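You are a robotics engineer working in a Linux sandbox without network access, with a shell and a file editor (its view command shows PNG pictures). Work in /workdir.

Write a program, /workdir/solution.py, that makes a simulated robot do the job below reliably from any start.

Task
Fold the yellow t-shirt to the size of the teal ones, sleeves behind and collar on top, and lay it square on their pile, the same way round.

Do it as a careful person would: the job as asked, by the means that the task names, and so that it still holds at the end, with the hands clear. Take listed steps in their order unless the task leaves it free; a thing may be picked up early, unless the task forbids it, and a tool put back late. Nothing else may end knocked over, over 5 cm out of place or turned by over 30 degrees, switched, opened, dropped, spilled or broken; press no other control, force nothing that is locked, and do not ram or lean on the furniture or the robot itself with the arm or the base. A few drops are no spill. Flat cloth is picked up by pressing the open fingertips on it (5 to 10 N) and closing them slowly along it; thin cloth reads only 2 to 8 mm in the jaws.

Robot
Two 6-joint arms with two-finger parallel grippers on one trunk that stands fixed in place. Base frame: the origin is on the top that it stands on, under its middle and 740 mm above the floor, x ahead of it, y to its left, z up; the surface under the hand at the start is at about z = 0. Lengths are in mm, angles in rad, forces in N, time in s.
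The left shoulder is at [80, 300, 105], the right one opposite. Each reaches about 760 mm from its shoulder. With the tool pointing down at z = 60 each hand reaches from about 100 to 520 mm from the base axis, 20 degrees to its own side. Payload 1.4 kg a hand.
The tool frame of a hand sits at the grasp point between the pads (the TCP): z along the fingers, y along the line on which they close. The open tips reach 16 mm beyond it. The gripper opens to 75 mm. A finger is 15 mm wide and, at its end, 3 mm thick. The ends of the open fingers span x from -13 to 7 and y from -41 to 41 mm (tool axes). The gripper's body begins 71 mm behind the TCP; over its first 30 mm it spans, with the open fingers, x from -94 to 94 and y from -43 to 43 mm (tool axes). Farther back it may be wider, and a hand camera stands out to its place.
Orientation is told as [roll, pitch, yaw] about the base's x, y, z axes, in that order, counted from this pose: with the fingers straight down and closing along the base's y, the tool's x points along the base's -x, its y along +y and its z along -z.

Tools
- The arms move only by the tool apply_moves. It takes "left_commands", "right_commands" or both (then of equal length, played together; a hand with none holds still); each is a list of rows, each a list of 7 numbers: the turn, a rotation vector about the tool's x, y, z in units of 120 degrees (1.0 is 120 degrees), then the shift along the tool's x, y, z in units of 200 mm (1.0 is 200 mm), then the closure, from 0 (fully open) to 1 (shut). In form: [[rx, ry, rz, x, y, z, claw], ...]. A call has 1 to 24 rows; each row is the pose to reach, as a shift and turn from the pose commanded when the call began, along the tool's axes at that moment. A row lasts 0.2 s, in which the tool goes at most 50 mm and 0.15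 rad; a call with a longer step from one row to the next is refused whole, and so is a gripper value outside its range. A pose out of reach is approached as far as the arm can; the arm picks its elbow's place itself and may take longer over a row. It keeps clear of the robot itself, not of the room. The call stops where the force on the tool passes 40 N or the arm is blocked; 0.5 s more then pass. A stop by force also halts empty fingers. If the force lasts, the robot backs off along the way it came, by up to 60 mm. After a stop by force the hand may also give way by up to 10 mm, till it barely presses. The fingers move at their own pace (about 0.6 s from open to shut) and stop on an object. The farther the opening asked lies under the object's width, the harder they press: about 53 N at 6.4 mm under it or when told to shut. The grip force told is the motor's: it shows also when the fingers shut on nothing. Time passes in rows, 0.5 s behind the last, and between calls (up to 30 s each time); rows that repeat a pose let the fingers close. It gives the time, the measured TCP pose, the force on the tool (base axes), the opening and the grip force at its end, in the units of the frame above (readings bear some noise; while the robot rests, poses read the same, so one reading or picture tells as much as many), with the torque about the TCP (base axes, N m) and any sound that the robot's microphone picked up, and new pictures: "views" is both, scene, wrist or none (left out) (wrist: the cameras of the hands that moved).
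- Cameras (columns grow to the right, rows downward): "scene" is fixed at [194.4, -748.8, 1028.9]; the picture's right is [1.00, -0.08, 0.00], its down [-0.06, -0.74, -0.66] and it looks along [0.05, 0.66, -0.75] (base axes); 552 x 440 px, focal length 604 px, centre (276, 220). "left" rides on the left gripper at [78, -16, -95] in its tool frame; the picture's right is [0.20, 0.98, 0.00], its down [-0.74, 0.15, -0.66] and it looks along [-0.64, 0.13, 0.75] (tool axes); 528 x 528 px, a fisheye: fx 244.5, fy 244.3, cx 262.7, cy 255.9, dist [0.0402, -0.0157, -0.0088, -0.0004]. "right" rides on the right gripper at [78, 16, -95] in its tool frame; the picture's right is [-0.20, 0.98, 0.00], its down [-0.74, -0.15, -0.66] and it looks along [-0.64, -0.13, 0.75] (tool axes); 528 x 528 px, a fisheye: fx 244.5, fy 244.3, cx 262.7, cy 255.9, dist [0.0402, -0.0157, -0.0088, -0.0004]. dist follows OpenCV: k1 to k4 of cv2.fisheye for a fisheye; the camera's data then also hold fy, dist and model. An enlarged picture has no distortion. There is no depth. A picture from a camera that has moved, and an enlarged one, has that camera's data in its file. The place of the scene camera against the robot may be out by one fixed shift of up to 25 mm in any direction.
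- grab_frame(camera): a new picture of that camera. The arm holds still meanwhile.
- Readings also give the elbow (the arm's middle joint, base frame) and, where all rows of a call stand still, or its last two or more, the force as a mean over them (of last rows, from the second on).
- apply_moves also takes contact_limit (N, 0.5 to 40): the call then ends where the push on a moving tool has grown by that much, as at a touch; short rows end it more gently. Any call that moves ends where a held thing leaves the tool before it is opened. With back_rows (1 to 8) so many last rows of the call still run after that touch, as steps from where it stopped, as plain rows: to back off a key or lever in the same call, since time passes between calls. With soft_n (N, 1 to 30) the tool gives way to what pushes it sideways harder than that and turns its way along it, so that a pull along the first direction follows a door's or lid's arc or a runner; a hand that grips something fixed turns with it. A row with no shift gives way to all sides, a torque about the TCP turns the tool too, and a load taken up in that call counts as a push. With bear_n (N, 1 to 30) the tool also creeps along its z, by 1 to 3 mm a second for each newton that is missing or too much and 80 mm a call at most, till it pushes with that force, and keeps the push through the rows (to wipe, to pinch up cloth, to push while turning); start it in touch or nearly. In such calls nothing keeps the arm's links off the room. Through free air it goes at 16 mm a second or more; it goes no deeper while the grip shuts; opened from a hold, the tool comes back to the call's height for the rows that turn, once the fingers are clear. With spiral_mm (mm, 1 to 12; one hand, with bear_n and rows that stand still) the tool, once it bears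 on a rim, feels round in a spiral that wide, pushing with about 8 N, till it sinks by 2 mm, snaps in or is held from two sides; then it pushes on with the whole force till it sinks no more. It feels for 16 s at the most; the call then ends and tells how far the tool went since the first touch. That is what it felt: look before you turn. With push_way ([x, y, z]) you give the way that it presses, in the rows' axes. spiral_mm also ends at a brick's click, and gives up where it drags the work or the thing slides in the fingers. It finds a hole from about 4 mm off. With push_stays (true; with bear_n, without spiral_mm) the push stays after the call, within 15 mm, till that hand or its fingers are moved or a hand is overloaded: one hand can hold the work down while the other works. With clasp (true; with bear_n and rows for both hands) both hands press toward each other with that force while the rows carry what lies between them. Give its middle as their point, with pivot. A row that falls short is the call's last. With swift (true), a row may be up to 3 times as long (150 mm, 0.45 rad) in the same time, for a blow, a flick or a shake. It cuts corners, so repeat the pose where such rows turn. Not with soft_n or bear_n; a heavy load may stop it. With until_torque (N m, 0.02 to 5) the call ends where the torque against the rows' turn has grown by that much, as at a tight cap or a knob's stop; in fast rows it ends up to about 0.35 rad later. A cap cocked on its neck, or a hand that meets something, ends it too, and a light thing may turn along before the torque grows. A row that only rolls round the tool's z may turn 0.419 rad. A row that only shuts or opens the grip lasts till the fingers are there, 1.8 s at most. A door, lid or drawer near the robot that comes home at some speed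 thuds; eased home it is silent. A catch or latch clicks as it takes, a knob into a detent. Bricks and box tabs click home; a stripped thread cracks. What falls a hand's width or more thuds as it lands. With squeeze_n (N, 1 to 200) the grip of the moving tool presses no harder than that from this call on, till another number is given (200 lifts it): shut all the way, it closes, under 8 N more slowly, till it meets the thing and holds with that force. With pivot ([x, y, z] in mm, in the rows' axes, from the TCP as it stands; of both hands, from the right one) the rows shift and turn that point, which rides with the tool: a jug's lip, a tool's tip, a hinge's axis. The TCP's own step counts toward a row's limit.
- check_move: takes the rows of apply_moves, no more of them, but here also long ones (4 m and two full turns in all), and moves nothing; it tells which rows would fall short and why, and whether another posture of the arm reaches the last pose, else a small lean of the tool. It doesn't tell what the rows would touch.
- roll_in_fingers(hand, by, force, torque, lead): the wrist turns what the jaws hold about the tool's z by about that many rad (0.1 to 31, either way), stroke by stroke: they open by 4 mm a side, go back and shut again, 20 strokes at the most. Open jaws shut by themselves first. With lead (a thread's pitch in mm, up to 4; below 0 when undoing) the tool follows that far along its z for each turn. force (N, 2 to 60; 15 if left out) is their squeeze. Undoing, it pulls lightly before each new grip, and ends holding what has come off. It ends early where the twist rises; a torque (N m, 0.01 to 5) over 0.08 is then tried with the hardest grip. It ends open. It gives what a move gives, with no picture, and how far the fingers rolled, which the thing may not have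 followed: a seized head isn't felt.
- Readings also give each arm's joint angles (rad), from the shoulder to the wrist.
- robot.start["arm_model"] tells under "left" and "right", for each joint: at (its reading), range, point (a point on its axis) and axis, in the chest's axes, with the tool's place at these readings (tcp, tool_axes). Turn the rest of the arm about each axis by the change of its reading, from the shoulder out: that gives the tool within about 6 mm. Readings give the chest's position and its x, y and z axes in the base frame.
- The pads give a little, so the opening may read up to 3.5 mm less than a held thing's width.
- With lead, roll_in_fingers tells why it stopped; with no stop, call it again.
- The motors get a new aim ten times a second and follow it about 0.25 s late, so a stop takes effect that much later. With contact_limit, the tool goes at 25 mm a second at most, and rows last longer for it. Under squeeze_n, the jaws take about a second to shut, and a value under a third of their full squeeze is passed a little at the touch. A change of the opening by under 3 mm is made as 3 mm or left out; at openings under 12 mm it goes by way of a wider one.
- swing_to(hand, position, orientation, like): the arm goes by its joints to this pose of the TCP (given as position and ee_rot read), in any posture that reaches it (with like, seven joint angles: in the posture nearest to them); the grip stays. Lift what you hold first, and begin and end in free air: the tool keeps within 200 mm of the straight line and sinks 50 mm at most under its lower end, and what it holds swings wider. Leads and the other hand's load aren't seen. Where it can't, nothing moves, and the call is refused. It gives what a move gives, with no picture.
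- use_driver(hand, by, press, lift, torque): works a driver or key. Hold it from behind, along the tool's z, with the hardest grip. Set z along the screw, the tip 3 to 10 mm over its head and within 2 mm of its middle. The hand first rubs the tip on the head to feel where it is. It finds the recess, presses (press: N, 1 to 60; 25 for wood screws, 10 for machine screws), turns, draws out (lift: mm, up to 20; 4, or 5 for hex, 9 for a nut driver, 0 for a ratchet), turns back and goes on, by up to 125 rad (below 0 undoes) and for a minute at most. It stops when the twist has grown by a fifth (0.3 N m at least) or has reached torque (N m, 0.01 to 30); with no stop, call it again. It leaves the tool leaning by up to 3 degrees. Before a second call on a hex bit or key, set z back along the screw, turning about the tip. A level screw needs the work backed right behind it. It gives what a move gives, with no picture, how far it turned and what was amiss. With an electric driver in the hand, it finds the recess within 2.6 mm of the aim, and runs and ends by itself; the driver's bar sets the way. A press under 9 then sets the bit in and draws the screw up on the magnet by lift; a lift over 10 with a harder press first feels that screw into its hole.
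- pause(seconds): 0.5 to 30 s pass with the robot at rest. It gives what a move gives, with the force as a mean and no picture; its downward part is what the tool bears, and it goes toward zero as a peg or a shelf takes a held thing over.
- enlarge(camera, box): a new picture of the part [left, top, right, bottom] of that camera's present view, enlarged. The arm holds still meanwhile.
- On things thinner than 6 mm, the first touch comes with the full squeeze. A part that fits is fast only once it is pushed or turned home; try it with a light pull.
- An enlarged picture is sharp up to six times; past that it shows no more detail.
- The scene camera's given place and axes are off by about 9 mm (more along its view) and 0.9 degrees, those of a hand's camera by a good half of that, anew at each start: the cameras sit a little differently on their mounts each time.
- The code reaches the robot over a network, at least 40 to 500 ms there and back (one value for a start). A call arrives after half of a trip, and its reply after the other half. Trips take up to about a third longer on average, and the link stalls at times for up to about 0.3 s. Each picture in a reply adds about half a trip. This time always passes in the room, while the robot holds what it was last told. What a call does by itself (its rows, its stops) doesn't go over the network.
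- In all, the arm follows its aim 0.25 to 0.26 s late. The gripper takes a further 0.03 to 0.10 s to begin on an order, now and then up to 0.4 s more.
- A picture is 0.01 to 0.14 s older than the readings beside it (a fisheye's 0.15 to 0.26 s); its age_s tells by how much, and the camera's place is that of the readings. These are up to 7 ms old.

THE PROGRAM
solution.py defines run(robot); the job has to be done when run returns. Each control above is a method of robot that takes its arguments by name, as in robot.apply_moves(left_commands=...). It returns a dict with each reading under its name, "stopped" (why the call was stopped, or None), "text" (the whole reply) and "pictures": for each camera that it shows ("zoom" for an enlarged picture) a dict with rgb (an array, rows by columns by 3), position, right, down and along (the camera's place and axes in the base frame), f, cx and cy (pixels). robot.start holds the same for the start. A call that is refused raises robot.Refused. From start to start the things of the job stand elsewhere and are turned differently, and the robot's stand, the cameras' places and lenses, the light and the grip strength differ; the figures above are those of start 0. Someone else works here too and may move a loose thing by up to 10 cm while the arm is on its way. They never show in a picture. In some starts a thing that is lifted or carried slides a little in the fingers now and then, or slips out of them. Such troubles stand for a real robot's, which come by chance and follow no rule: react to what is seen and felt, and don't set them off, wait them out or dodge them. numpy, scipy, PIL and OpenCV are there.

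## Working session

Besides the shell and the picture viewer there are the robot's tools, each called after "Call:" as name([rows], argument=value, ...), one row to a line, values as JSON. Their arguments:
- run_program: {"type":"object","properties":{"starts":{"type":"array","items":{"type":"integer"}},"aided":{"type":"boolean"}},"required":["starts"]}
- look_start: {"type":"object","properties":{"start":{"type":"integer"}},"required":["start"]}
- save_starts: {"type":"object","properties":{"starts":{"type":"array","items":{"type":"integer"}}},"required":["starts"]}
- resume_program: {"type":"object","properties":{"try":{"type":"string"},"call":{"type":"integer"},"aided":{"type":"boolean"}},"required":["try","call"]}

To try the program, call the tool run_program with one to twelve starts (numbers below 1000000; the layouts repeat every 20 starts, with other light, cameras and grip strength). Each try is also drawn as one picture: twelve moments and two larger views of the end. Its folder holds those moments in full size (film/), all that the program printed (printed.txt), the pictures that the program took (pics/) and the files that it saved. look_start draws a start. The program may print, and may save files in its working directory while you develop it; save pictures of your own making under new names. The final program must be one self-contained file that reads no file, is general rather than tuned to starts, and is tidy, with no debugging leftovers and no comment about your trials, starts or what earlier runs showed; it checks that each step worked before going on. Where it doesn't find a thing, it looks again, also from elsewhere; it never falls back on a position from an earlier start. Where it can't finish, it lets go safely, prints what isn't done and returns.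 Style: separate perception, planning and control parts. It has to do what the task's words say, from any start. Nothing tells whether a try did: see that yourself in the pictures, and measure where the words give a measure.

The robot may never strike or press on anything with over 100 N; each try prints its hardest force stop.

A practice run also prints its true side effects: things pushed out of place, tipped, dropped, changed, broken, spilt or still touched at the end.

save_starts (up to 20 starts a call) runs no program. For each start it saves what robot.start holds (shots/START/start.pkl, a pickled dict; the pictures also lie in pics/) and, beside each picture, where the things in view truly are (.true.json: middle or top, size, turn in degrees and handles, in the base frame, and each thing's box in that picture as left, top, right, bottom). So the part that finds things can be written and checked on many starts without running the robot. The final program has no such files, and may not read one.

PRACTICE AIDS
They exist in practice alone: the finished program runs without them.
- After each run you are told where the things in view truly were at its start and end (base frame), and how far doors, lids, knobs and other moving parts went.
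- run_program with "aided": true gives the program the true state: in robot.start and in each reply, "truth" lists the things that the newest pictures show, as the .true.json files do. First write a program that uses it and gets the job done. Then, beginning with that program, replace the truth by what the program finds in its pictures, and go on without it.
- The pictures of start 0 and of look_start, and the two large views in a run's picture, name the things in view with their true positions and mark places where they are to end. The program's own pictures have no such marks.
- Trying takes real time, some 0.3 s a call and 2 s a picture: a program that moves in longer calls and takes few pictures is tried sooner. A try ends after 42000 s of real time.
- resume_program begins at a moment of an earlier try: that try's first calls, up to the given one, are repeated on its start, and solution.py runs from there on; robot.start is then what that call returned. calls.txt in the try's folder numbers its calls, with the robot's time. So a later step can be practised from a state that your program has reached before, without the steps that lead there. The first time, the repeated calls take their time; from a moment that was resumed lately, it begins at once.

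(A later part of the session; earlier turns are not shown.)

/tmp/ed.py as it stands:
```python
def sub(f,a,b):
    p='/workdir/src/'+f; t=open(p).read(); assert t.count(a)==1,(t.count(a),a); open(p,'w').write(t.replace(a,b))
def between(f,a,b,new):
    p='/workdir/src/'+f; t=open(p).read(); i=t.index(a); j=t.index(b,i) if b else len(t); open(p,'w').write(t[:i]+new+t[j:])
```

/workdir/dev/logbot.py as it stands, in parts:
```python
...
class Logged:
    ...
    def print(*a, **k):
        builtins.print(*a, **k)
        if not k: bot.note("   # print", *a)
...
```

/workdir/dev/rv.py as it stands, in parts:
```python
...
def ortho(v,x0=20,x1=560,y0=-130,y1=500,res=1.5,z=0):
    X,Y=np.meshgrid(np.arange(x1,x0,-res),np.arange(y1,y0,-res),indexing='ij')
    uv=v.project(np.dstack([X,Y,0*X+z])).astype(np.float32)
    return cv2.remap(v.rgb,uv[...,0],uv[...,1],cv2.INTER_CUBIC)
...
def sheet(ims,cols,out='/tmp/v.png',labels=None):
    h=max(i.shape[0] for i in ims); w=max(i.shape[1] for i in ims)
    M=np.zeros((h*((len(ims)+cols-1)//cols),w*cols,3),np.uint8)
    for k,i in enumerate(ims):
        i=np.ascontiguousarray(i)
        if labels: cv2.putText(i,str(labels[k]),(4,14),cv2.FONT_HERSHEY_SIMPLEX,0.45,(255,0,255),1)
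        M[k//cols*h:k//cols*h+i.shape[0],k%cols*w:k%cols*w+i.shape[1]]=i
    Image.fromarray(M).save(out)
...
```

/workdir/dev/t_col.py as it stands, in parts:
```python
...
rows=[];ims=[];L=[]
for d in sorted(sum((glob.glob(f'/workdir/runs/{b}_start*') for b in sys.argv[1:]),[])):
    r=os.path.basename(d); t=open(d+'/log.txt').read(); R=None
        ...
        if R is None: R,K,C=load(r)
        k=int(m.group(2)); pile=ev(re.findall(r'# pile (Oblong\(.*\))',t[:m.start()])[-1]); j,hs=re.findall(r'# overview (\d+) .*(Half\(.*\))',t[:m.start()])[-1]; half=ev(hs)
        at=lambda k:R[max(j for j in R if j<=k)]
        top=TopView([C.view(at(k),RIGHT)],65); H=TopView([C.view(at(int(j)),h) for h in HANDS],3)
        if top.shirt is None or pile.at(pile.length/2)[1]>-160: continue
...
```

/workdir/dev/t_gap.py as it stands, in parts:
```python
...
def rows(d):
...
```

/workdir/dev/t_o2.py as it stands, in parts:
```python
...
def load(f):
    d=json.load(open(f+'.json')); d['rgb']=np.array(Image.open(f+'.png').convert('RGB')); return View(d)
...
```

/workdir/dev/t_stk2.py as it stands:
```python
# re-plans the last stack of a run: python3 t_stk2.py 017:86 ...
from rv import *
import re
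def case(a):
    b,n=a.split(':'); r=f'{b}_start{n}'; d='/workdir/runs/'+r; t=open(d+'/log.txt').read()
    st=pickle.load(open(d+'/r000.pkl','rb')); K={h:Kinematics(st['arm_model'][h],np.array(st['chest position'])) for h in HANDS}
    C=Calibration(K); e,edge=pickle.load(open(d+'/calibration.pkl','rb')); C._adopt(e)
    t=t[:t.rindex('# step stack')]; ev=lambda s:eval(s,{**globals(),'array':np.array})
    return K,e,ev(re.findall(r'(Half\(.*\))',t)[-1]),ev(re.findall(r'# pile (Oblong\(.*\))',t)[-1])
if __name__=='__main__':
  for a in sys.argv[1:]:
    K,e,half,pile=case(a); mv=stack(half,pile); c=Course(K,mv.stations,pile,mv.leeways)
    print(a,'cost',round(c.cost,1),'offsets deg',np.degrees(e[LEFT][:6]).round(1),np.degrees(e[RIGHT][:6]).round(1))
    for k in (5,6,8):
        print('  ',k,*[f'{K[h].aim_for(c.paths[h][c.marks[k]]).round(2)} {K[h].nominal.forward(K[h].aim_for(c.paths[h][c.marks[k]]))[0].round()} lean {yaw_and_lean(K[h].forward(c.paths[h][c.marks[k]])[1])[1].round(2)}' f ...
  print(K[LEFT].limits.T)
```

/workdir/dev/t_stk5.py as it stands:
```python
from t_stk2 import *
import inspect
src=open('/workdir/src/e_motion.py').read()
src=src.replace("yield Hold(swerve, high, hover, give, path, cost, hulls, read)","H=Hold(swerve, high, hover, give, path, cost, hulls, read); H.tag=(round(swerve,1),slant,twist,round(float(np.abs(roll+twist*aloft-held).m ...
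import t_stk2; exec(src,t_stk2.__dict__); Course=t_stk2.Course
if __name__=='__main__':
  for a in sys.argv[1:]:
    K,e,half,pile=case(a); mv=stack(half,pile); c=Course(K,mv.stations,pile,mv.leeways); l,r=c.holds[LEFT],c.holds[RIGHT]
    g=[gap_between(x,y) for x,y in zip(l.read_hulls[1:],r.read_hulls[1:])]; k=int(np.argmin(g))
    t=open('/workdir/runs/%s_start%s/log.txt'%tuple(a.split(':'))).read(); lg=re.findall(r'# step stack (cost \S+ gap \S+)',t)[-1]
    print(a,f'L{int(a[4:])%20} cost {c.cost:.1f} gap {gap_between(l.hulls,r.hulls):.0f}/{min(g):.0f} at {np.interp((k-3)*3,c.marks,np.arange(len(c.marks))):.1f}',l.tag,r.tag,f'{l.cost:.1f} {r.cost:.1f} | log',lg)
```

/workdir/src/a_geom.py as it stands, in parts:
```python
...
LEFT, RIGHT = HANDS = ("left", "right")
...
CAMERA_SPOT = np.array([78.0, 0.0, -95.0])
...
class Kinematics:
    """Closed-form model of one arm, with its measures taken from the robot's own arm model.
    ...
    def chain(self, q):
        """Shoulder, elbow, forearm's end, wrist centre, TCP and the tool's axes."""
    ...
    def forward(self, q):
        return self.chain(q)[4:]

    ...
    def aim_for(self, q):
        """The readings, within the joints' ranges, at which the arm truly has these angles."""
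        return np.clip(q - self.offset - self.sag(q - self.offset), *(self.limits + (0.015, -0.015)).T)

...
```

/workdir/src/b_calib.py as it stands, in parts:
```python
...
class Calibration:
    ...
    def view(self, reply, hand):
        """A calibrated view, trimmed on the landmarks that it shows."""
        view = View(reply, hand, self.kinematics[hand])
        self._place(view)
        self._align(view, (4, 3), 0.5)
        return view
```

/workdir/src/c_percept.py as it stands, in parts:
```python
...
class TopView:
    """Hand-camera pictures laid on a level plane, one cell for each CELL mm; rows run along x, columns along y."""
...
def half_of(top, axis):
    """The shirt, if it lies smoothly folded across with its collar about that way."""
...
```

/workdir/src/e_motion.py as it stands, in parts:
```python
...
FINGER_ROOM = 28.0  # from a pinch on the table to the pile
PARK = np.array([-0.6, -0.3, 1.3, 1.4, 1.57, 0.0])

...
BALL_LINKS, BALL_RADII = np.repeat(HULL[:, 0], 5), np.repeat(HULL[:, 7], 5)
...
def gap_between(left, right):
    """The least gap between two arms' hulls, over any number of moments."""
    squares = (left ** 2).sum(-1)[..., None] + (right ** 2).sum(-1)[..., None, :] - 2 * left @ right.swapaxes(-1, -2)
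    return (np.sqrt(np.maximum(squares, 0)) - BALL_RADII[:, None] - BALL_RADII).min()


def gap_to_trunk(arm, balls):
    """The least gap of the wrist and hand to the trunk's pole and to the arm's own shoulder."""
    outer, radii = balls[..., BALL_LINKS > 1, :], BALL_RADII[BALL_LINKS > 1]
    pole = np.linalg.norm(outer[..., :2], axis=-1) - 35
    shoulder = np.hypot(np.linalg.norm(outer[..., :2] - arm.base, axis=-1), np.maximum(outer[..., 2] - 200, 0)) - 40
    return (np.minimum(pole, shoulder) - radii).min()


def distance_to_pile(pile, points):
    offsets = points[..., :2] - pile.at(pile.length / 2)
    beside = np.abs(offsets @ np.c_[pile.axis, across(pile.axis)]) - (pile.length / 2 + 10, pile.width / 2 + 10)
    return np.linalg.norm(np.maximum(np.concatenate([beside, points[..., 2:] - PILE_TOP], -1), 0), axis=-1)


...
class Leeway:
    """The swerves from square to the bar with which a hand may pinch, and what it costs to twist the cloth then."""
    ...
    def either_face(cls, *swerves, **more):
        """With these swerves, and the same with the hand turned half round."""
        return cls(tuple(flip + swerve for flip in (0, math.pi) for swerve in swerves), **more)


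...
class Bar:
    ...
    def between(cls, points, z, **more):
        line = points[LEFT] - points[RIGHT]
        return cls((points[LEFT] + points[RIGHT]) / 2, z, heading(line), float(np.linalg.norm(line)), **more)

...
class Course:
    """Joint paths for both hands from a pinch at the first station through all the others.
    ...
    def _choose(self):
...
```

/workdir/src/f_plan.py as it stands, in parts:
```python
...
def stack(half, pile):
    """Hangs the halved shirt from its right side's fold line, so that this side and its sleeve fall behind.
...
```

```bash
cd /workdir/dev; cat > t_out.py <<'E'
# which stack pinches the robot refused
from t_stk5 import *
ev=lambda s:eval(s,{**globals(),'array':np.array})
data=[]
for d in sorted(sum((glob.glob(f'/workdir/runs/{b}_start*') for b in sys.argv[1:]),[])):
    r=os.path.basename(d); t=open(d+'/log.txt').read(); R,K,C=load(r)
    for m in re.finditer(r'# overview (\d+) .*(Half\(.*\))\n((?:.*\n)*?).*# step (\w+)',t):
        body=m.group(3); checks=re.findall(r'\| l (\[.*?\]).*\| r (\[.*?\]).*\n.*\n\d+ check_move.*?/\d+ +(.*)',body)
        if not checks: continue
        pile=ev(re.findall(r'# pile (Oblong\(.*\))',t[:m.start()])[-1]); h0=ev(m.group(2))
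        half=half_of(TopView([C.view(R[int(m.group(1))],h) for h in HANDS],3),h0.axis)
        if half is None: continue
        mv=stack(half,pile); Course.WORST_COST=60; c=Course(K,mv.stations,pile,mv.leeways)
        for pl,pr,text in checks:
            ho=[min(c.options[h],key=lambda o:math.dist(K[h].nominal.forward(K[h].aim_for(o.high))[0],eval(p))) for h,p in zip(HANDS,(pl,pr))]
            if math.dist(K[LEFT].nominal.forward(K[LEFT].aim_for(ho[0].high))[0],eval(pl))>25: continue
            data.append((r,text,K,c,ho))
pickle.dump([(r,text,[(K[h].nominal.__dict__,K[h].aim_for(o.path[0]+o.give),o.read_hulls[0],o.tag) for h,o in zip(HANDS,ho)]) for r,text,K,c,ho in data],open('/tmp/out.pkl','wb'))
import collections
print(collections.Counter(re.sub(r'short by.*','',x[1])[:90] for x in data))
E
python3 t_out.py 016 017 018 019; grep -h -B2 "fall short" ../runs/01[6-9]*/log.txt | grep -v "# at" | cut -c1-200 | sed -E 's/rows.*real [0-9\/]+//; s/F\[[^]]*\] w[0-9.]+ g[0-9.]+//g' | grep -v "^--" | paste - - | awk '{$1="";$2="";print}' | cut -c1-190 | head -50
```

```text
Counter({'every row is in reach': 54, "left hand would fall short: row 3 (row 3: the arm would meet the robot's body; ": 36})
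  | l [206.2, 134.0, 156.6] | r [382.3, 74.6, 160.9] 51 check_move left hand would fall short: row 3 (row 3: the arm would meet the robot's body; short by 24.0 mm and 0.052 rad; no clear pos
  | l [204.6, 139.5, 155.1] | r [378.0, 85.1, 160.8] 42 check_move left hand would fall short: row 3 (row 3: the arm would meet the robot's body; short by 18.0 mm and 0.035 rad; no clear pos
  | l [212.4, 138.1, 149.4] | r [386.5, 73.5, 158.8] 50 check_move left hand would fall short: row 3 (row 3: the arm would meet the robot's body; short by 21.0 mm and 0.035 rad; no clear pos
  | l [215.6, 133.3, 153.5] | r [384.9, 71.7, 156.5] 41 check_move left hand would fall short: row 3 (row 3: the arm would meet the robot's body; short by 3.0 mm and 0.0 rad; no clear postur
  | l [203.1, 140.9, 152.1] | r [382.9, 69.8, 155.8] 51 check_move left hand would fall short: row 3 (row 3: the arm would meet the robot's body; short by 15.0 mm and 0.035 rad; no clear pos
  | l [203.8, 142.3, 151.7] | r [383.3, 69.3, 154.7] 53 check_move left hand would fall short: row 3 (row 3: the arm would meet the robot's body; short by 17.0 mm and 0.035 rad; no clear pos
  | l [210.7, 141.4, 147.5] | r [390.8, 69.5, 150.8] 51 check_move left hand would fall short: row 3 (row 3: the arm would meet the robot's body; short by 20.0 mm and 0.035 rad; no clear pos
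  | l [212.7, 142.1, 146.5] | r [391.0, 69.2, 151.1] 53 check_move left hand would fall short: row 3 (row 3: the arm would meet the robot's body; short by 18.0 mm and 0.035 rad; no clear pos
  | l [206.6, 128.8, 159.4] | r [391.6, 53.8, 153.0] 42 check_move left hand would fall short: row 3 (row 3: the arm would meet the robot's body; short by 5.0 mm and 0.0 rad; no clear postur
  | l [214.8, 143.5, 151.7] | r [384.3, 66.2, 156.2] 51 check_move left hand would fall short: row 3 (row 3: the arm would meet the robot's body; short by 29.0 mm and 0.052 rad; no clear pos
  | l [214.6, 146.1, 148.8] | r [384.5, 66.2, 156.4] 53 check_move left hand would fall short: row 3 (row 3: the arm would meet the robot's body; short by 21.0 mm and 0.035 rad; no clear pos
  | l [208.1, 140.8, 151.4] | r [386.9, 80.0, 157.2] 68 check_move left hand would fall short: row 3 (row 3: the arm would meet the robot's body; short by 29.0 mm and 0.052 rad; no clear pos
  | l [209.8, 143.5, 150.7] | r [387.3, 79.9, 157.3] 70 check_move left hand would fall short: row 3 (row 3: the arm would meet the robot's body; short by 22.0 mm and 0.035 rad; no clear pos
  | l [207.9, 141.0, 155.0] | r [377.2, 60.5, 154.6] 59 check_move left hand would fall short: row 3 (row 3: the arm would meet the robot's body; short by 30.0 mm and 0.052 rad; no clear pos
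  | l [213.9, 132.7, 152.1] | r [395.8, 60.7, 151.1] 65 check_move left hand would fall short: row 3 (row 3: the arm would meet the robot's body; short by 8.0 mm and 0.017 rad; no clear post
  | l [215.1, 136.9, 151.9] | r [394.9, 60.7, 149.8] 67 check_move left hand would fall short: row 3 (row 3: the arm would meet the robot's body; short by 20.0 mm and 0.035 rad; no clear pos
  | l [200.3, 130.1, 160.3] | r [382.1, 67.6, 152.9] 51 check_move left hand would fall short: row 3 (row 3: the arm would meet the robot's body; short by 6.0 mm and 0.017 rad; no clear post
  | l [203.6, 133.4, 158.9] | r [382.3, 67.3, 153.1] 53 check_move left hand would fall short: row 3 (row 3: the arm would meet the robot's body; short by 18.0 mm and 0.035 rad; no clear pos
  | l [194.2, 145.5, 152.5] | r [367.1, 74.0, 161.0] 42 check_move left hand would fall short: row 3 (row 3: the arm would meet the robot's body; short by 21.0 mm and 0.035 rad; no clear pos
  | l [216.1, 138.5, 155.9] | r [388.2, 67.5, 154.3] 42 check_move left hand would fall short: row 3 (row 3: the arm would meet the robot's body; short by 21.0 mm and 0.035 rad; no clear pos
  | l [216.1, 141.9, 152.7] | r [388.2, 67.5, 154.4] 44 check_move left hand would fall short: row 3 (row 3: the arm would meet the robot's body; short by 18.0 mm and 0.035 rad; no clear pos
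  | l [202.4, 139.0, 153.0] | r [380.6, 54.4, 150.5] 42 check_move left hand would fall short: row 3 (row 3: the arm would meet the robot's body; short by 19.0 mm and 0.035 rad; no clear pos
  | l [203.4, 142.4, 151.6] | r [380.3, 55.0, 150.9] 44 check_move left hand would fall short: row 3 (row 3: the arm would meet the robot's body; short by 9.0 mm and 0.017 rad; no clear post
  | l [204.8, 129.2, 158.2] | r [391.0, 56.1, 151.1] 42 check_move left hand would fall short: row 3 (row 3: the arm would meet the robot's body; short by 5.0 mm and 0.0 rad; no clear postur
  | l [207.1, 132.0, 157.8] | r [390.3, 56.7, 151.1] 44 check_move left hand would fall short: row 3 (row 3: the arm would meet the robot's body; short by 18.0 mm and 0.035 rad; no clear pos
  | l [205.8, 135.6, 159.1] | r [388.4, 63.3, 148.9] 72 check_move left hand would fall short: row 3 (row 3: the arm would meet the robot's body; short by 18.0 mm and 0.035 rad; no clear pos
  | l [207.0, 138.4, 158.9] | r [389.9, 63.5, 148.7] 74 check_move left hand would fall short: row 3 (row 3: the arm would meet the robot's body; short by 18.0 mm and 0.035 rad; no clear pos
  | l [197.9, 133.6, 158.7] | r [379.5, 54.0, 149.3] 102 check_move left hand would fall short: row 3 (row 3: the arm would meet the robot's body; short by 13.0 mm and 0.017 rad; no clear po
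  | l [199.1, 136.1, 157.7] | r [377.7, 57.0, 144.3] 104 check_move left hand would fall short: row 3 (row 3: the arm would meet the robot's body; short by 9.0 mm and 0.017 rad; no clear pos
  | l [200.0, 134.7, 160.4] | r [372.9, 67.6, 151.4] 51 check_move left hand would fall short: row 3 (row 3: the arm would meet the robot's body; short by 23.0 mm and 0.035 rad; no clear pos
  | l [211.2, 143.4, 155.1] | r [385.5, 70.0, 152.2] 42 check_move left hand would fall short: row 3 (row 3: the arm would meet the robot's body; short by 27.0 mm and 0.052 rad; no clear pos
  | l [201.2, 130.6, 155.4] | r [380.1, 73.7, 164.6] 42 check_move left hand would fall short: row 3 (row 3: the arm would meet the robot's body; short by 8.0 mm and 0.017 rad; no clear post
  | l [203.7, 138.3, 155.1] | r [376.6, 83.2, 163.3] 42 check_move left hand would fall short: row 3 (row 3: the arm would meet the robot's body; short by 12.0 mm and 0.017 rad; no clear pos
  | l [214.1, 135.6, 153.6] | r [387.6, 73.7, 157.0] 41 check_move left hand would fall short: row 3 (row 3: the arm would meet the robot's body; short by 5.0 mm and 0.0 rad; no clear postur
  | l [215.6, 138.4, 153.2] | r [385.4, 75.1, 149.7] 43 check_move left hand would fall short: row 3 (row 3: the arm would meet the robot's body; short by 20.0 mm and 0.035 rad; no clear pos
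  | l [193.1, 136.5, 158.1] | r [370.9, 68.9, 159.7] 51 check_move left hand would fall short: row 3 (row 3: the arm would meet the robot's body; short by 18.0 mm and 0.035 rad; no clear pos
```

```bash
cd /workdir/dev; cat > t_out2.py <<'E'
from rv import *
import re
D=pickle.load(open('/tmp/out.pkl','rb')); rows=[]
for r,text,hs in D:
    nd,q,balls,tag=hs[0]; arm=Kinematics.__new__(Kinematics); arm.__dict__=nd
    short=float(re.search(r'short by (\S+)',text).group(1)) if 'short' in text else 0
    sh,el,kn,wr,tcp,Rm=arm.chain(q)
    pole=np.linalg.norm(balls[:,:2],axis=1)-35-BALL_RADII; pole[BALL_LINKS<2]=999
    own=np.hypot(np.linalg.norm(balls[:,:2]-arm.base,axis=-1),np.maximum(balls[:,2]-200,0))-40-BALL_RADII; own[BALL_LINKS<2]=999
    cam=tcp+Rm@CAMERA_SPOT
    rows.append((short,f'{r[1:3]}:{r[9:]:4}{short:3.0f} {tag[:2]} q{q.round(2)} wrist r{np.linalg.norm(wr[:2]-arm.base):.0f} z{wr[2]:.0f} cam r{np.linalg.norm(cam[:2]-arm.base):.0f} z{cam[2]:.0f} pole {pole.min():.0f} own {own.min():.0f}({own.argmin()//5}) arms {gap_between(balls,hs[1][2]):.0f}'))
for _,s in sorted(rows)[::-1][:36:2]+sorted(rows)[::-1][36::2]: print(s)
E
python3 t_out2.py
```

```text
17:87   30 (3.1, 0.6) q[ 1.   -0.46  2.71  0.5   1.88  0.48] wrist r159 z166 cam r98 z46 pole 147 own 47(7) arms 58
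16:83   29 (3.1, 0.6) q[ 0.97 -0.41  2.69  0.49  1.89  0.49] wrist r166 z164 cam r102 z45 pole 145 own 51(7) arms 55
16:73   24 (3.1, 0.6) q[ 1.02 -0.45  2.7   0.49  1.9   0.53] wrist r162 z167 cam r106 z45 pole 138 own 56(7) arms 46
17:85   22 (2.8, 0.6) q[ 0.86 -0.46  2.71  0.47  1.65  0.14] wrist r161 z167 cam r81 z51 pole 156 own 21(7) arms 41
18:105  21 (3.1, 0.6) q[ 0.98 -0.49  2.71  0.54  1.81  0.45] wrist r154 z168 cam r89 z52 pole 146 own 39(7) arms 46
16:75   21 (3.1, 0.6) q[ 0.94 -0.42  2.7   0.48  1.83  0.51] wrist r166 z164 cam r106 z46 pole 140 own 56(7) arms 50
17:88   20 (2.8, 0.6) q[ 0.85 -0.43  2.69  0.46  1.65  0.21] wrist r167 z168 cam r90 z52 pole 157 own 32(7) arms 45
18:108  19 (3.4, 0.6) q[ 1.03 -0.37  2.62  0.61  1.94  0.87] wrist r173 z171 cam r138 z53 pole 101 own 89(4) arms 42
19:102  18 (3.1, 0.6) q[ 0.99 -0.5   2.72  0.49  1.86  0.57] wrist r156 z169 cam r108 z47 pole 134 own 60(7) arms 58
19:102  18 (2.8, 0.6) q[ 0.86 -0.51  2.72  0.47  1.65  0.2 ] wrist r157 z171 cam r84 z52 pole 153 own 25(7) arms 47
18:104  18 (2.8, 0.6) q[ 0.93 -0.5   2.71  0.47  1.69  0.23] wrist r159 z172 cam r87 z53 pole 146 own 29(7) arms 52
16:74   18 (3.1, 0.6) q[ 0.96 -0.45  2.69  0.51  1.84  0.53] wrist r162 z170 cam r106 z51 pole 138 own 57(7) arms 49
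16:79   15 (3.1, 0.6) q[ 0.91 -0.43  2.68  0.53  1.76  0.5 ] wrist r164 z168 cam r102 z54 pole 142 own 53(7) arms 53
19:171  12 (0.3, 0.6) q[ 1.33 -0.37  2.72  0.7   1.84 -1.88] wrist r148 z148 cam r229 z114 pole 77 own 54(9) arms 62
18:108   9 (2.8, 0.6) q[ 0.84 -0.45  2.68  0.52  1.61  0.15] wrist r163 z171 cam r81 z58 pole 154 own 21(7) arms 46
17:88    8 (3.4, 0.6) q[ 1.   -0.29  2.57  0.61  1.96  0.91] wrist r188 z171 cam r154 z54 pole 92 own 105(4) arms 32
19:96    5 (3.1, 0.6) q[ 0.96 -0.42  2.69  0.47  1.87  0.59] wrist r167 z165 cam r116 z45 pole 129 own 68(7) arms 33
16:82    5 (3.1, 0.6) q[ 1.01 -0.46  2.7   0.47  1.86  0.58] wrist r163 z169 cam r114 z47 pole 129 own 66(7) arms 63
19:98    0 (3.4, 0.6) q[ 1.08 -0.35  2.6   0.61  1.96  0.88] wrist r178 z174 cam r144 z55 pole 93 own 94(4) arms 42
19:96    0 (3.4, 0.6) q[ 1.   -0.29  2.57  0.61  1.96  0.94] wrist r188 z171 cam r157 z53 pole 91 own 105(4) arms 16
19:190   0 (3.4, 0.6) q[ 1.13 -0.39  2.62  0.61  1.97  0.95] wrist r172 z176 cam r150 z55 pole 85 own 89(4) arms 63
19:170   0 (0.3, 0.3) q[ 1.3  -0.31  2.63  0.72  1.76 -1.9 ] wrist r167 z160 cam r247 z116 pole 76 own 74(9) arms 45
19:127   0 (3.4, 0.6) q[ 1.02 -0.32  2.59  0.63  1.99  0.86] wrist r181 z173 cam r140 z54 pole 102 own 98(4) arms 40
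19:102   0 (0.3, 0.6) q[ 1.37 -0.36  2.71  0.7   1.84 -1.88] wrist r151 z149 cam r232 z115 pole 68 own 57(9) arms 75
18:150   0 (3.4, 0.6) q[ 1.1  -0.43  2.64  0.61  1.96  0.91] wrist r166 z176 cam r141 z55 pole 93 own 82(4) arms 63
18:131   0 (3.4, 0.6) q[ 1.06 -0.36  2.62  0.62  1.96  0.95] wrist r174 z173 cam r147 z54 pole 90 own 90(4) arms 24
18:115   0 (3.4, 0.6) q[ 1.02 -0.37  2.63  0.63  1.93  0.83] wrist r170 z170 cam r129 z54 pole 107 own 87(4) arms 42
18:111   0 (3.4, 0.6) q[ 1.06 -0.37  2.61  0.62  1.97  0.96] wrist r174 z173 cam r148 z54 pole 90 own 90(4) arms 50
18:109   0 (3.1, 0.6) q[ 1.   -0.45  2.7   0.48  1.86  0.61] wrist r164 z169 cam r118 z48 pole 125 own 71(7) arms 53
18:107   0 (3.4, 0.6) q[ 1.01 -0.29  2.57  0.62  1.98  0.87] wrist r188 z172 cam r147 z54 pole 98 own 105(7) arms 38
18:105   0 (3.4, 0.6) q[ 1.06 -0.39  2.65  0.63  1.96  0.82] wrist r166 z170 cam r125 z52 pole 110 own 83(4) arms 64
17:95    0 (3.4, 0.6) q[ 0.99 -0.34  2.62  0.62  1.92  0.81] wrist r175 z170 cam r132 z55 pole 107 own 90(7) arms 58
17:94    0 (3.4, 0.6) q[ 1.06 -0.33  2.6   0.62  1.99  0.93] wrist r179 z172 cam r149 z53 pole 91 own 96(4) arms 60
17:93    0 (3.4, 0.6) q[ 1.06 -0.35  2.6   0.63  1.99  0.88] wrist r176 z173 cam r140 z53 pole 99 own 93(4) arms 30
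17:91    0 (3.4, 0.6) q[ 1.05 -0.34  2.6   0.61  1.96  0.95] wrist r178 z173 cam r152 z54 pole 88 own 95(4) arms 49
17:90    0 (3.4, 0.6) q[ 1.13 -0.39  2.62  0.61  1.98  0.96] wrist r172 z176 cam r151 z55 pole 84 own 88(4) arms 69
17:89    0 (3.1, 0.6) q[ 1.01 -0.45  2.7   0.47  1.87  0.6 ] wrist r164 z169 cam r118 z47 pole 125 own 70(7) arms 56
17:87    0 (3.1, 0.6) q[ 1.   -0.46  2.71  0.5   1.88  0.48] wrist r159 z166 cam r98 z46 pole 147 own 47(7) arms 58
17:85    0 (3.4, 0.3) q[ 0.84 -0.17  2.44  0.73  1.76  0.73] wrist r213 z180 cam r151 z83 pole 108 own 106(7) arms 24
16:83    0 (3.4, 0.6) q[ 1.01 -0.29  2.58  0.62  1.99  0.83] wrist r186 z170 cam r140 z52 pole 104 own 97(7) arms 32
16:81    0 (3.4, 0.6) q[ 0.98 -0.27  2.57  0.63  1.94  0.88] wrist r188 z169 cam r147 z54 pole 98 own 105(4) arms 32
16:79    0 (3.4, 0.6) q[ 0.99 -0.34  2.61  0.62  1.9   0.86] wrist r176 z170 cam r139 z56 pole 101 own 93(4) arms 53
16:77    0 (3.4, 0.6) q[ 1.08 -0.4   2.63  0.63  1.96  0.93] wrist r167 z173 cam r140 z54 pole 94 own 84(4) arms 54
16:75    0 (3.4, 0.6) q[ 0.98 -0.29  2.58  0.61  1.93  0.86] wrist r186 z170 cam r145 z54 pole 100 own 103(4) arms 47
16:73    0 (3.1, 0.6) q[ 1.02 -0.45  2.7   0.49  1.9   0.53] wrist r162 z167 cam r106 z45 pole 138 own 56(7) arms 54
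```

```bash
cd /workdir/dev; python3 - <<'E'
from rv import *
R,K,C=load('019_start102'); v=[C.view(R[14],h) for h in HANDS]
a=ortho(v[1],x0=-60,x1=300,y0=100,y1=460,res=0.8,z=0); b=ortho(v[0],x0=-60,x1=300,y0=100,y1=460,res=0.8,z=0)
s=np.array(Image.open('/workdir/start0/pics/000_scene.png').convert('RGB'))
sheet([a,b,s],3)
E
```

```text
(no output)
```

View /tmp/v.png

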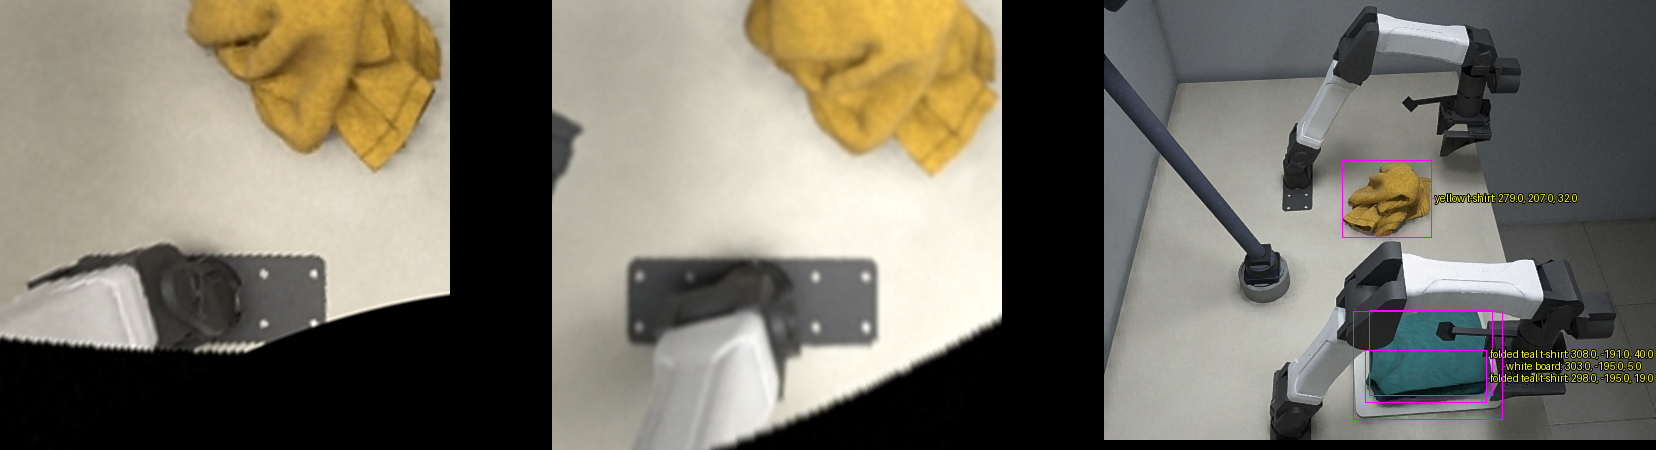

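```bash
cd /workdir/dev; cat > t_out3.py <<'E'
from rv import *
import re
D=pickle.load(open('/tmp/out.pkl','rb')); rows=[]
for r,text,hs in D:
    nd,q,balls,tag=hs[0]; arm=Kinematics.__new__(Kinematics); arm.__dict__=nd
    short=float(re.search(r'short by (\S+)',text).group(1)) if 'short' in text else 0
    g=np.linalg.norm(np.maximum(np.abs(balls-arm.foot)-(35,100,20),0),axis=1)-BALL_RADII; g[BALL_LINKS<2]=999
    rows.append((g.min(),short,g.argmin()//5,tag[0],r[9:]))
print(arm.foot); print(' | '.join(f'{g:.0f}:{s:.0f}'+(f'({t},{k},{n})' if s and g>45 or not s and g<38 else '') for g,s,k,t,n in sorted(rows)))
E
python3 t_out3.py
```

```text
[ 60.1 300.    0. ]
-1:18 | 10:12 | 12:0(0.3,9,102) | 21:29 | 21:0(3.1,7,73) | 21:24 | 22:29 | 22:0(3.1,7,87) | 22:30 | 23:27 | 23:0(0.3,9,110) | 23:23 | 23:18 | 23:20 | 24:21 | 24:0(3.1,7,72) | 24:6 | 25:5 | 25:0(3.1,7,76) | 25:3 | 25:5 | 26:5 | 26:0(0.3,9,150) | 26:0(0.3,9,210) | 26:0(3.1,7,84) | 27:0(3.1,7,89) | 28:0(3.1,7,109) | 28:0(0.3,9,80) | 28:0(3.1,7,92) | 28:18 | 28:0(0.3,9,170) | 29:21 | 30:22 | 30:18 | 30:20 | 30:20 | 30:18 | 30:18 | 30:18 | 30:21 | 31:18 | 31:13 | 31:17 | 33:15 | 37:9 | 37:9 | 39:0 | 39:0 | 41:0 | 43:0 | 46:0 | 49:0 | 49:0 | 49:0 | 49:19(3.4,7,108) | 50:0 | 51:0 | 52:0 | 52:0 | 52:0 | 53:0 | 53:0 | 53:0 | 55:0 | 55:0 | 56:0 | 56:0 | 56:21(3.4,7,107) | 56:0 | 56:0 | 56:0 | 57:0 | 57:0 | 58:0 | 58:0 | 58:0 | 59:0 | 60:0 | 61:0 | 61:8(3.4,7,151) | 61:0 | 62:0 | 62:0 | 62:0 | 63:0 | 63:8(3.4,7,88) | 63:0 | 65:0 | 65:0 | 80:0
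```

```bash
cd /workdir; python3 - <<'E'
exec(open('/tmp/ed.py').read())
between('e_motion.py','def gap_to_trunk','def distance_to_pile','''def gap_to_trunk(arm, balls):
    """The least gap of the wrist and hand to the trunk's pole, and to the arm's own shoulder and foot plate."""
    outer, radii = balls[..., BALL_LINKS > 1, :], BALL_RADII[BALL_LINKS > 1]
    pole = np.linalg.norm(outer[..., :2], axis=-1) - 35
    shoulder = np.hypot(np.linalg.norm(outer[..., :2] - arm.base, axis=-1), np.maximum(outer[..., 2] - 200, 0)) - 40
    plate = np.linalg.norm(np.maximum(np.abs(outer - arm.foot) - FOOT_PLATE, 0), axis=-1)
    return (np.minimum.reduce([pole, shoulder, plate]) - radii).min()


''')
sub('e_motion.py','PARK = np.array','FOOT_PLATE = (35.0, 100.0, 38.0)  # how far it reaches from the foot, with the room that the guard wants over it\nPARK = np.array')
E
cd dev; cat > t_stk8.py <<'E'
from t_stk5 import *
Course.WORST_COST=40
def ok(arm,o):
    g=np.linalg.norm(np.maximum(np.abs(o.read_hulls[0]-arm.nominal.foot)-(35,100,20),0),axis=1)-BALL_RADII
    return g[35:40].min()>38 and g[BALL_LINKS>1].min()>13
for a in sys.argv[1:]:
    K,e,half,pile=case(a); s=f'{a:7} L{int(a[4:])%20:<2}'; f=half.foot
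    for sh in (0,0),(0,-15),(10,-15),(0,-28):
        half.foot=f+sh; mv=stack(half,pile); c=Course(K,mv.stations,pile,mv.leeways); first=ok(K[LEFT],c.holds[LEFT])
        c.options[LEFT]=[o for o in c.options[LEFT] if ok(K[LEFT],o)]; c._choose(); l,r=c.holds[LEFT],c.holds[RIGHT]
        s+=f' | {"  " if first else "X "}{c.cost:4.1f} {l.tag[:2]} {r.tag[:3]}'
    print(s)
E
python3 t_stk8.py 016:{72,74,81,82} 017:{85,88} 018:{107,108} 019:{102,96,127,171,210}
```

```text
016:72  L12 | X  9.6 (3.4, 0.6) (0.0, 0.3, 0.0) | X  8.2 (3.4, 0.6) (0.0, 0.3, 0.0) | X  9.7 (3.4, 0.6) (0.0, 0.3, 0.0) |    1.7 (3.1, 0.6) (0.0, 0.6, 0.0)
016:74  L14 |    1.4 (3.4, 0.6) (0.0, 0.3, 0.0) |    1.5 (3.4, 0.6) (0.0, 0.3, 0.0) |    1.4 (3.4, 0.6) (0.0, 0.3, 0.0) |    1.5 (3.4, 0.6) (0.0, 0.3, 0.0)
016:81  L1  | X  7.6 (3.4, 0.6) (0.0, 0.3, 0.0) | X  5.0 (3.4, 0.6) (0.0, 0.3, 0.0) | X  7.3 (3.4, 0.6) (0.0, 0.3, 0.0) | X  6.0 (3.4, 0.6) (0.0, 0.3, 0.0)
016:82  L2  | X 12.2 (3.4, 0.6) (0.0, 0.0, 0.0) | X 10.0 (3.4, 0.6) (0.0, 0.3, 0.0) | X 10.1 (3.4, 0.6) (0.0, 0.3, 0.0) |    3.5 (3.1, 0.6) (0.0, 0.6, 0.0)
017:85  L5  |    1.2 (3.4, 0.6) (0.0, 0.3, 0.0) |    1.1 (3.4, 0.6) (0.0, 0.3, 0.0) |    1.3 (3.4, 0.6) (0.0, 0.3, 0.0) |    1.1 (3.4, 0.6) (0.0, 0.3, 0.0)
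017:88  L8  | X 10.3 (3.4, 0.6) (0.0, 0.0, 0.0) | X  9.0 (3.4, 0.6) (0.0, 0.0, 0.0) | X  9.0 (3.4, 0.6) (0.0, 0.0, 0.0) |    1.6 (3.1, 0.6) (0.0, 0.6, 0.0)
018:107 L7  | X  8.4 (3.4, 0.6) (0.0, 0.3, 0.0) | X  4.3 (3.4, 0.6) (0.0, 0.6, 0.0) | X  6.2 (3.4, 0.6) (0.0, 0.3, 0.0) | X  3.7 (3.4, 0.6) (0.0, 0.6, 0.0)
018:108 L8  | X  5.0 (3.4, 0.6) (0.0, 0.3, 0.0) |    3.0 (3.4, 0.6) (0.0, 0.3, 0.0) | X  5.2 (3.4, 0.6) (0.0, 0.3, 0.0) | X  1.7 (3.4, 0.6) (0.0, 0.6, 0.0)
019:102 L2  | X  5.0 (3.4, 0.6) (-0.2, 0.3, 0.0) | X  3.9 (3.4, 0.6) (0.0, 0.6, 0.0) | X  4.0 (3.4, 0.6) (0.0, 0.6, 0.0) | X  2.2 (3.4, 0.6) (0.0, 0.6, 0.0)
019:96  L16 |    2.1 (3.4, 0.6) (0.0, 0.6, 0.0) |    1.3 (3.4, 0.6) (0.0, 0.6, 0.0) | X  2.3 (3.4, 0.6) (0.0, 0.6, 0.0) |    1.2 (3.4, 0.6) (0.0, 0.6, 0.0)
019:127 L7  | X  5.8 (3.4, 0.6) (0.0, 0.3, 0.0) |    2.3 (3.4, 0.6) (0.0, 0.6, 0.0) | X  3.8 (3.4, 0.6) (0.0, 0.3, 0.0) | X  1.8 (3.4, 0.6) (0.0, 0.6, 0.0)
019:171 L11 | X  5.7 (3.4, 0.6) (0.0, 0.3, 0.0) | X  5.7 (3.4, 0.6) (0.0, 0.3, 0.0) | X  5.7 (3.4, 0.6) (0.0, 0.3, 0.0) | X  5.7 (3.4, 0.6) (0.0, 0.3, 0.0)
019:210 L10 |    3.6 (3.4, 0.6) (0.0, 0.3, 0.0) |    3.7 (3.4, 0.6) (0.0, 0.3, 0.0) |    3.7 (3.4, 0.6) (0.0, 0.3, 0.0) |    3.7 (3.4, 0.6) (0.0, 0.3, 0.0)
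```

```bash
cd /workdir/dev; python3 - <<'E'
t=open('t_stk8.py').read()
t=t.replace("for sh in (0,0),(0,-15),(10,-15),(0,-28):","for sh in (0,0),(0,-15),(0,-25):").replace("mv=stack(half,pile); c=","mv=stack(half,pile); mv.leeways={LEFT:Leeway.either_face(0.0,0.15,0.3,0.45),RIGHT:Leeway.either_face(0.0,-0.2,0.2,twist_cost=16.0)}; c=").replace("{l.tag[:2]} {r.tag[:3]}","{l.swerve%math.pi:.2f} {l.tag[1]} {r.tag[:3]} {gap_between(l.hulls,r.hulls):.0f}")
open('t_stk9.py','w').write(t)
E
python3 t_stk9.py 016:{72,74,81,82} 017:{85,88} 018:{107,108} 019:{102,96,127,171,210}
```

```text
016:72  L12 | X  4.1 0.15 0.6 (0.0, 0.3, 0.0) 21 | X  3.3 0.15 0.6 (0.0, 0.6, 0.0) 24 |    1.7 0.00 0.6 (0.0, 0.6, 0.0) 36
016:74  L14 |    1.3 0.45 0.6 (0.0, 0.3, 0.0) 42 |    1.4 0.15 0.6 (0.0, 0.3, 0.0) 33 |    1.4 0.15 0.6 (0.0, 0.3, 0.0) 33
016:81  L1  | X  4.9 0.30 0.6 (0.2, 0.3, 0.0) 20 | X  2.9 0.30 0.6 (0.2, 0.3, 0.0) 27 | X  2.2 0.30 0.6 (0.2, 0.6, 0.0) 31
016:82  L2  |    3.5 0.15 0.6 (0.0, 0.6, 0.0) 24 |    1.9 0.15 0.6 (0.2, 0.6, 0.0) 33 |    1.7 0.15 0.6 (0.2, 0.6, 0.0) 38
017:85  L5  |    1.1 0.30 0.6 (0.2, 0.3, 0.0) 39 |    1.1 0.30 0.6 (0.0, 0.3, 0.0) 41 |    1.1 0.30 0.6 (0.0, 0.3, 0.0) 43
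017:88  L8  | X 10.3 0.30 0.6 (0.0, 0.0, 0.0) 8 | X  3.6 0.15 0.6 (0.0, 0.3, 0.0) 23 |    1.6 0.00 0.6 (0.0, 0.6, 0.0) 35
018:107 L7  | X  6.3 0.30 0.6 (0.2, 0.6, 0.0) 21 | X  2.4 0.45 0.6 (0.2, 0.6, 0.0) 28 | X  1.6 0.45 0.6 (0.2, 0.6, 0.0) 35
018:108 L8  | X  5.0 0.30 0.6 (0.0, 0.3, 0.0) 18 | X  2.6 0.30 0.6 (0.2, 0.6, 0.0) 27 |    1.3 0.15 0.6 (0.0, 0.6, 0.0) 40
019:102 L2  | X  5.0 0.30 0.6 (-0.2, 0.3, 0.0) 19 |    1.4 0.15 0.6 (0.2, 0.6, 0.0) 42 |    1.3 0.30 0.6 (0.2, 0.6, 0.0) 37
019:96  L16 |    1.3 0.15 0.6 (0.0, 0.6, 0.0) 40 |    1.3 0.30 0.6 (0.0, 0.6, 0.0) 35 |    1.3 0.30 0.6 (0.0, 0.6, 0.0) 35
019:127 L7  | X  4.8 0.30 0.6 (0.2, 0.3, 0.0) 20 |    2.0 0.30 0.6 (0.2, 0.6, 0.0) 33 |    1.5 0.45 0.6 (0.2, 0.6, 0.0) 36
019:171 L11 |    2.2 0.45 0.6 (0.0, 0.3, 0.0) 29 |    2.2 0.45 0.6 (0.0, 0.3, 0.0) 29 |    2.2 0.45 0.6 (0.0, 0.3, 0.0) 29
019:210 L10 |    2.9 0.15 0.6 (-0.2, 0.3, 0.0) 27 |    2.9 0.15 0.6 (-0.2, 0.3, 0.0) 27 |    3.2 0.15 0.6 (-0.2, 0.3, 0.0) 25
```

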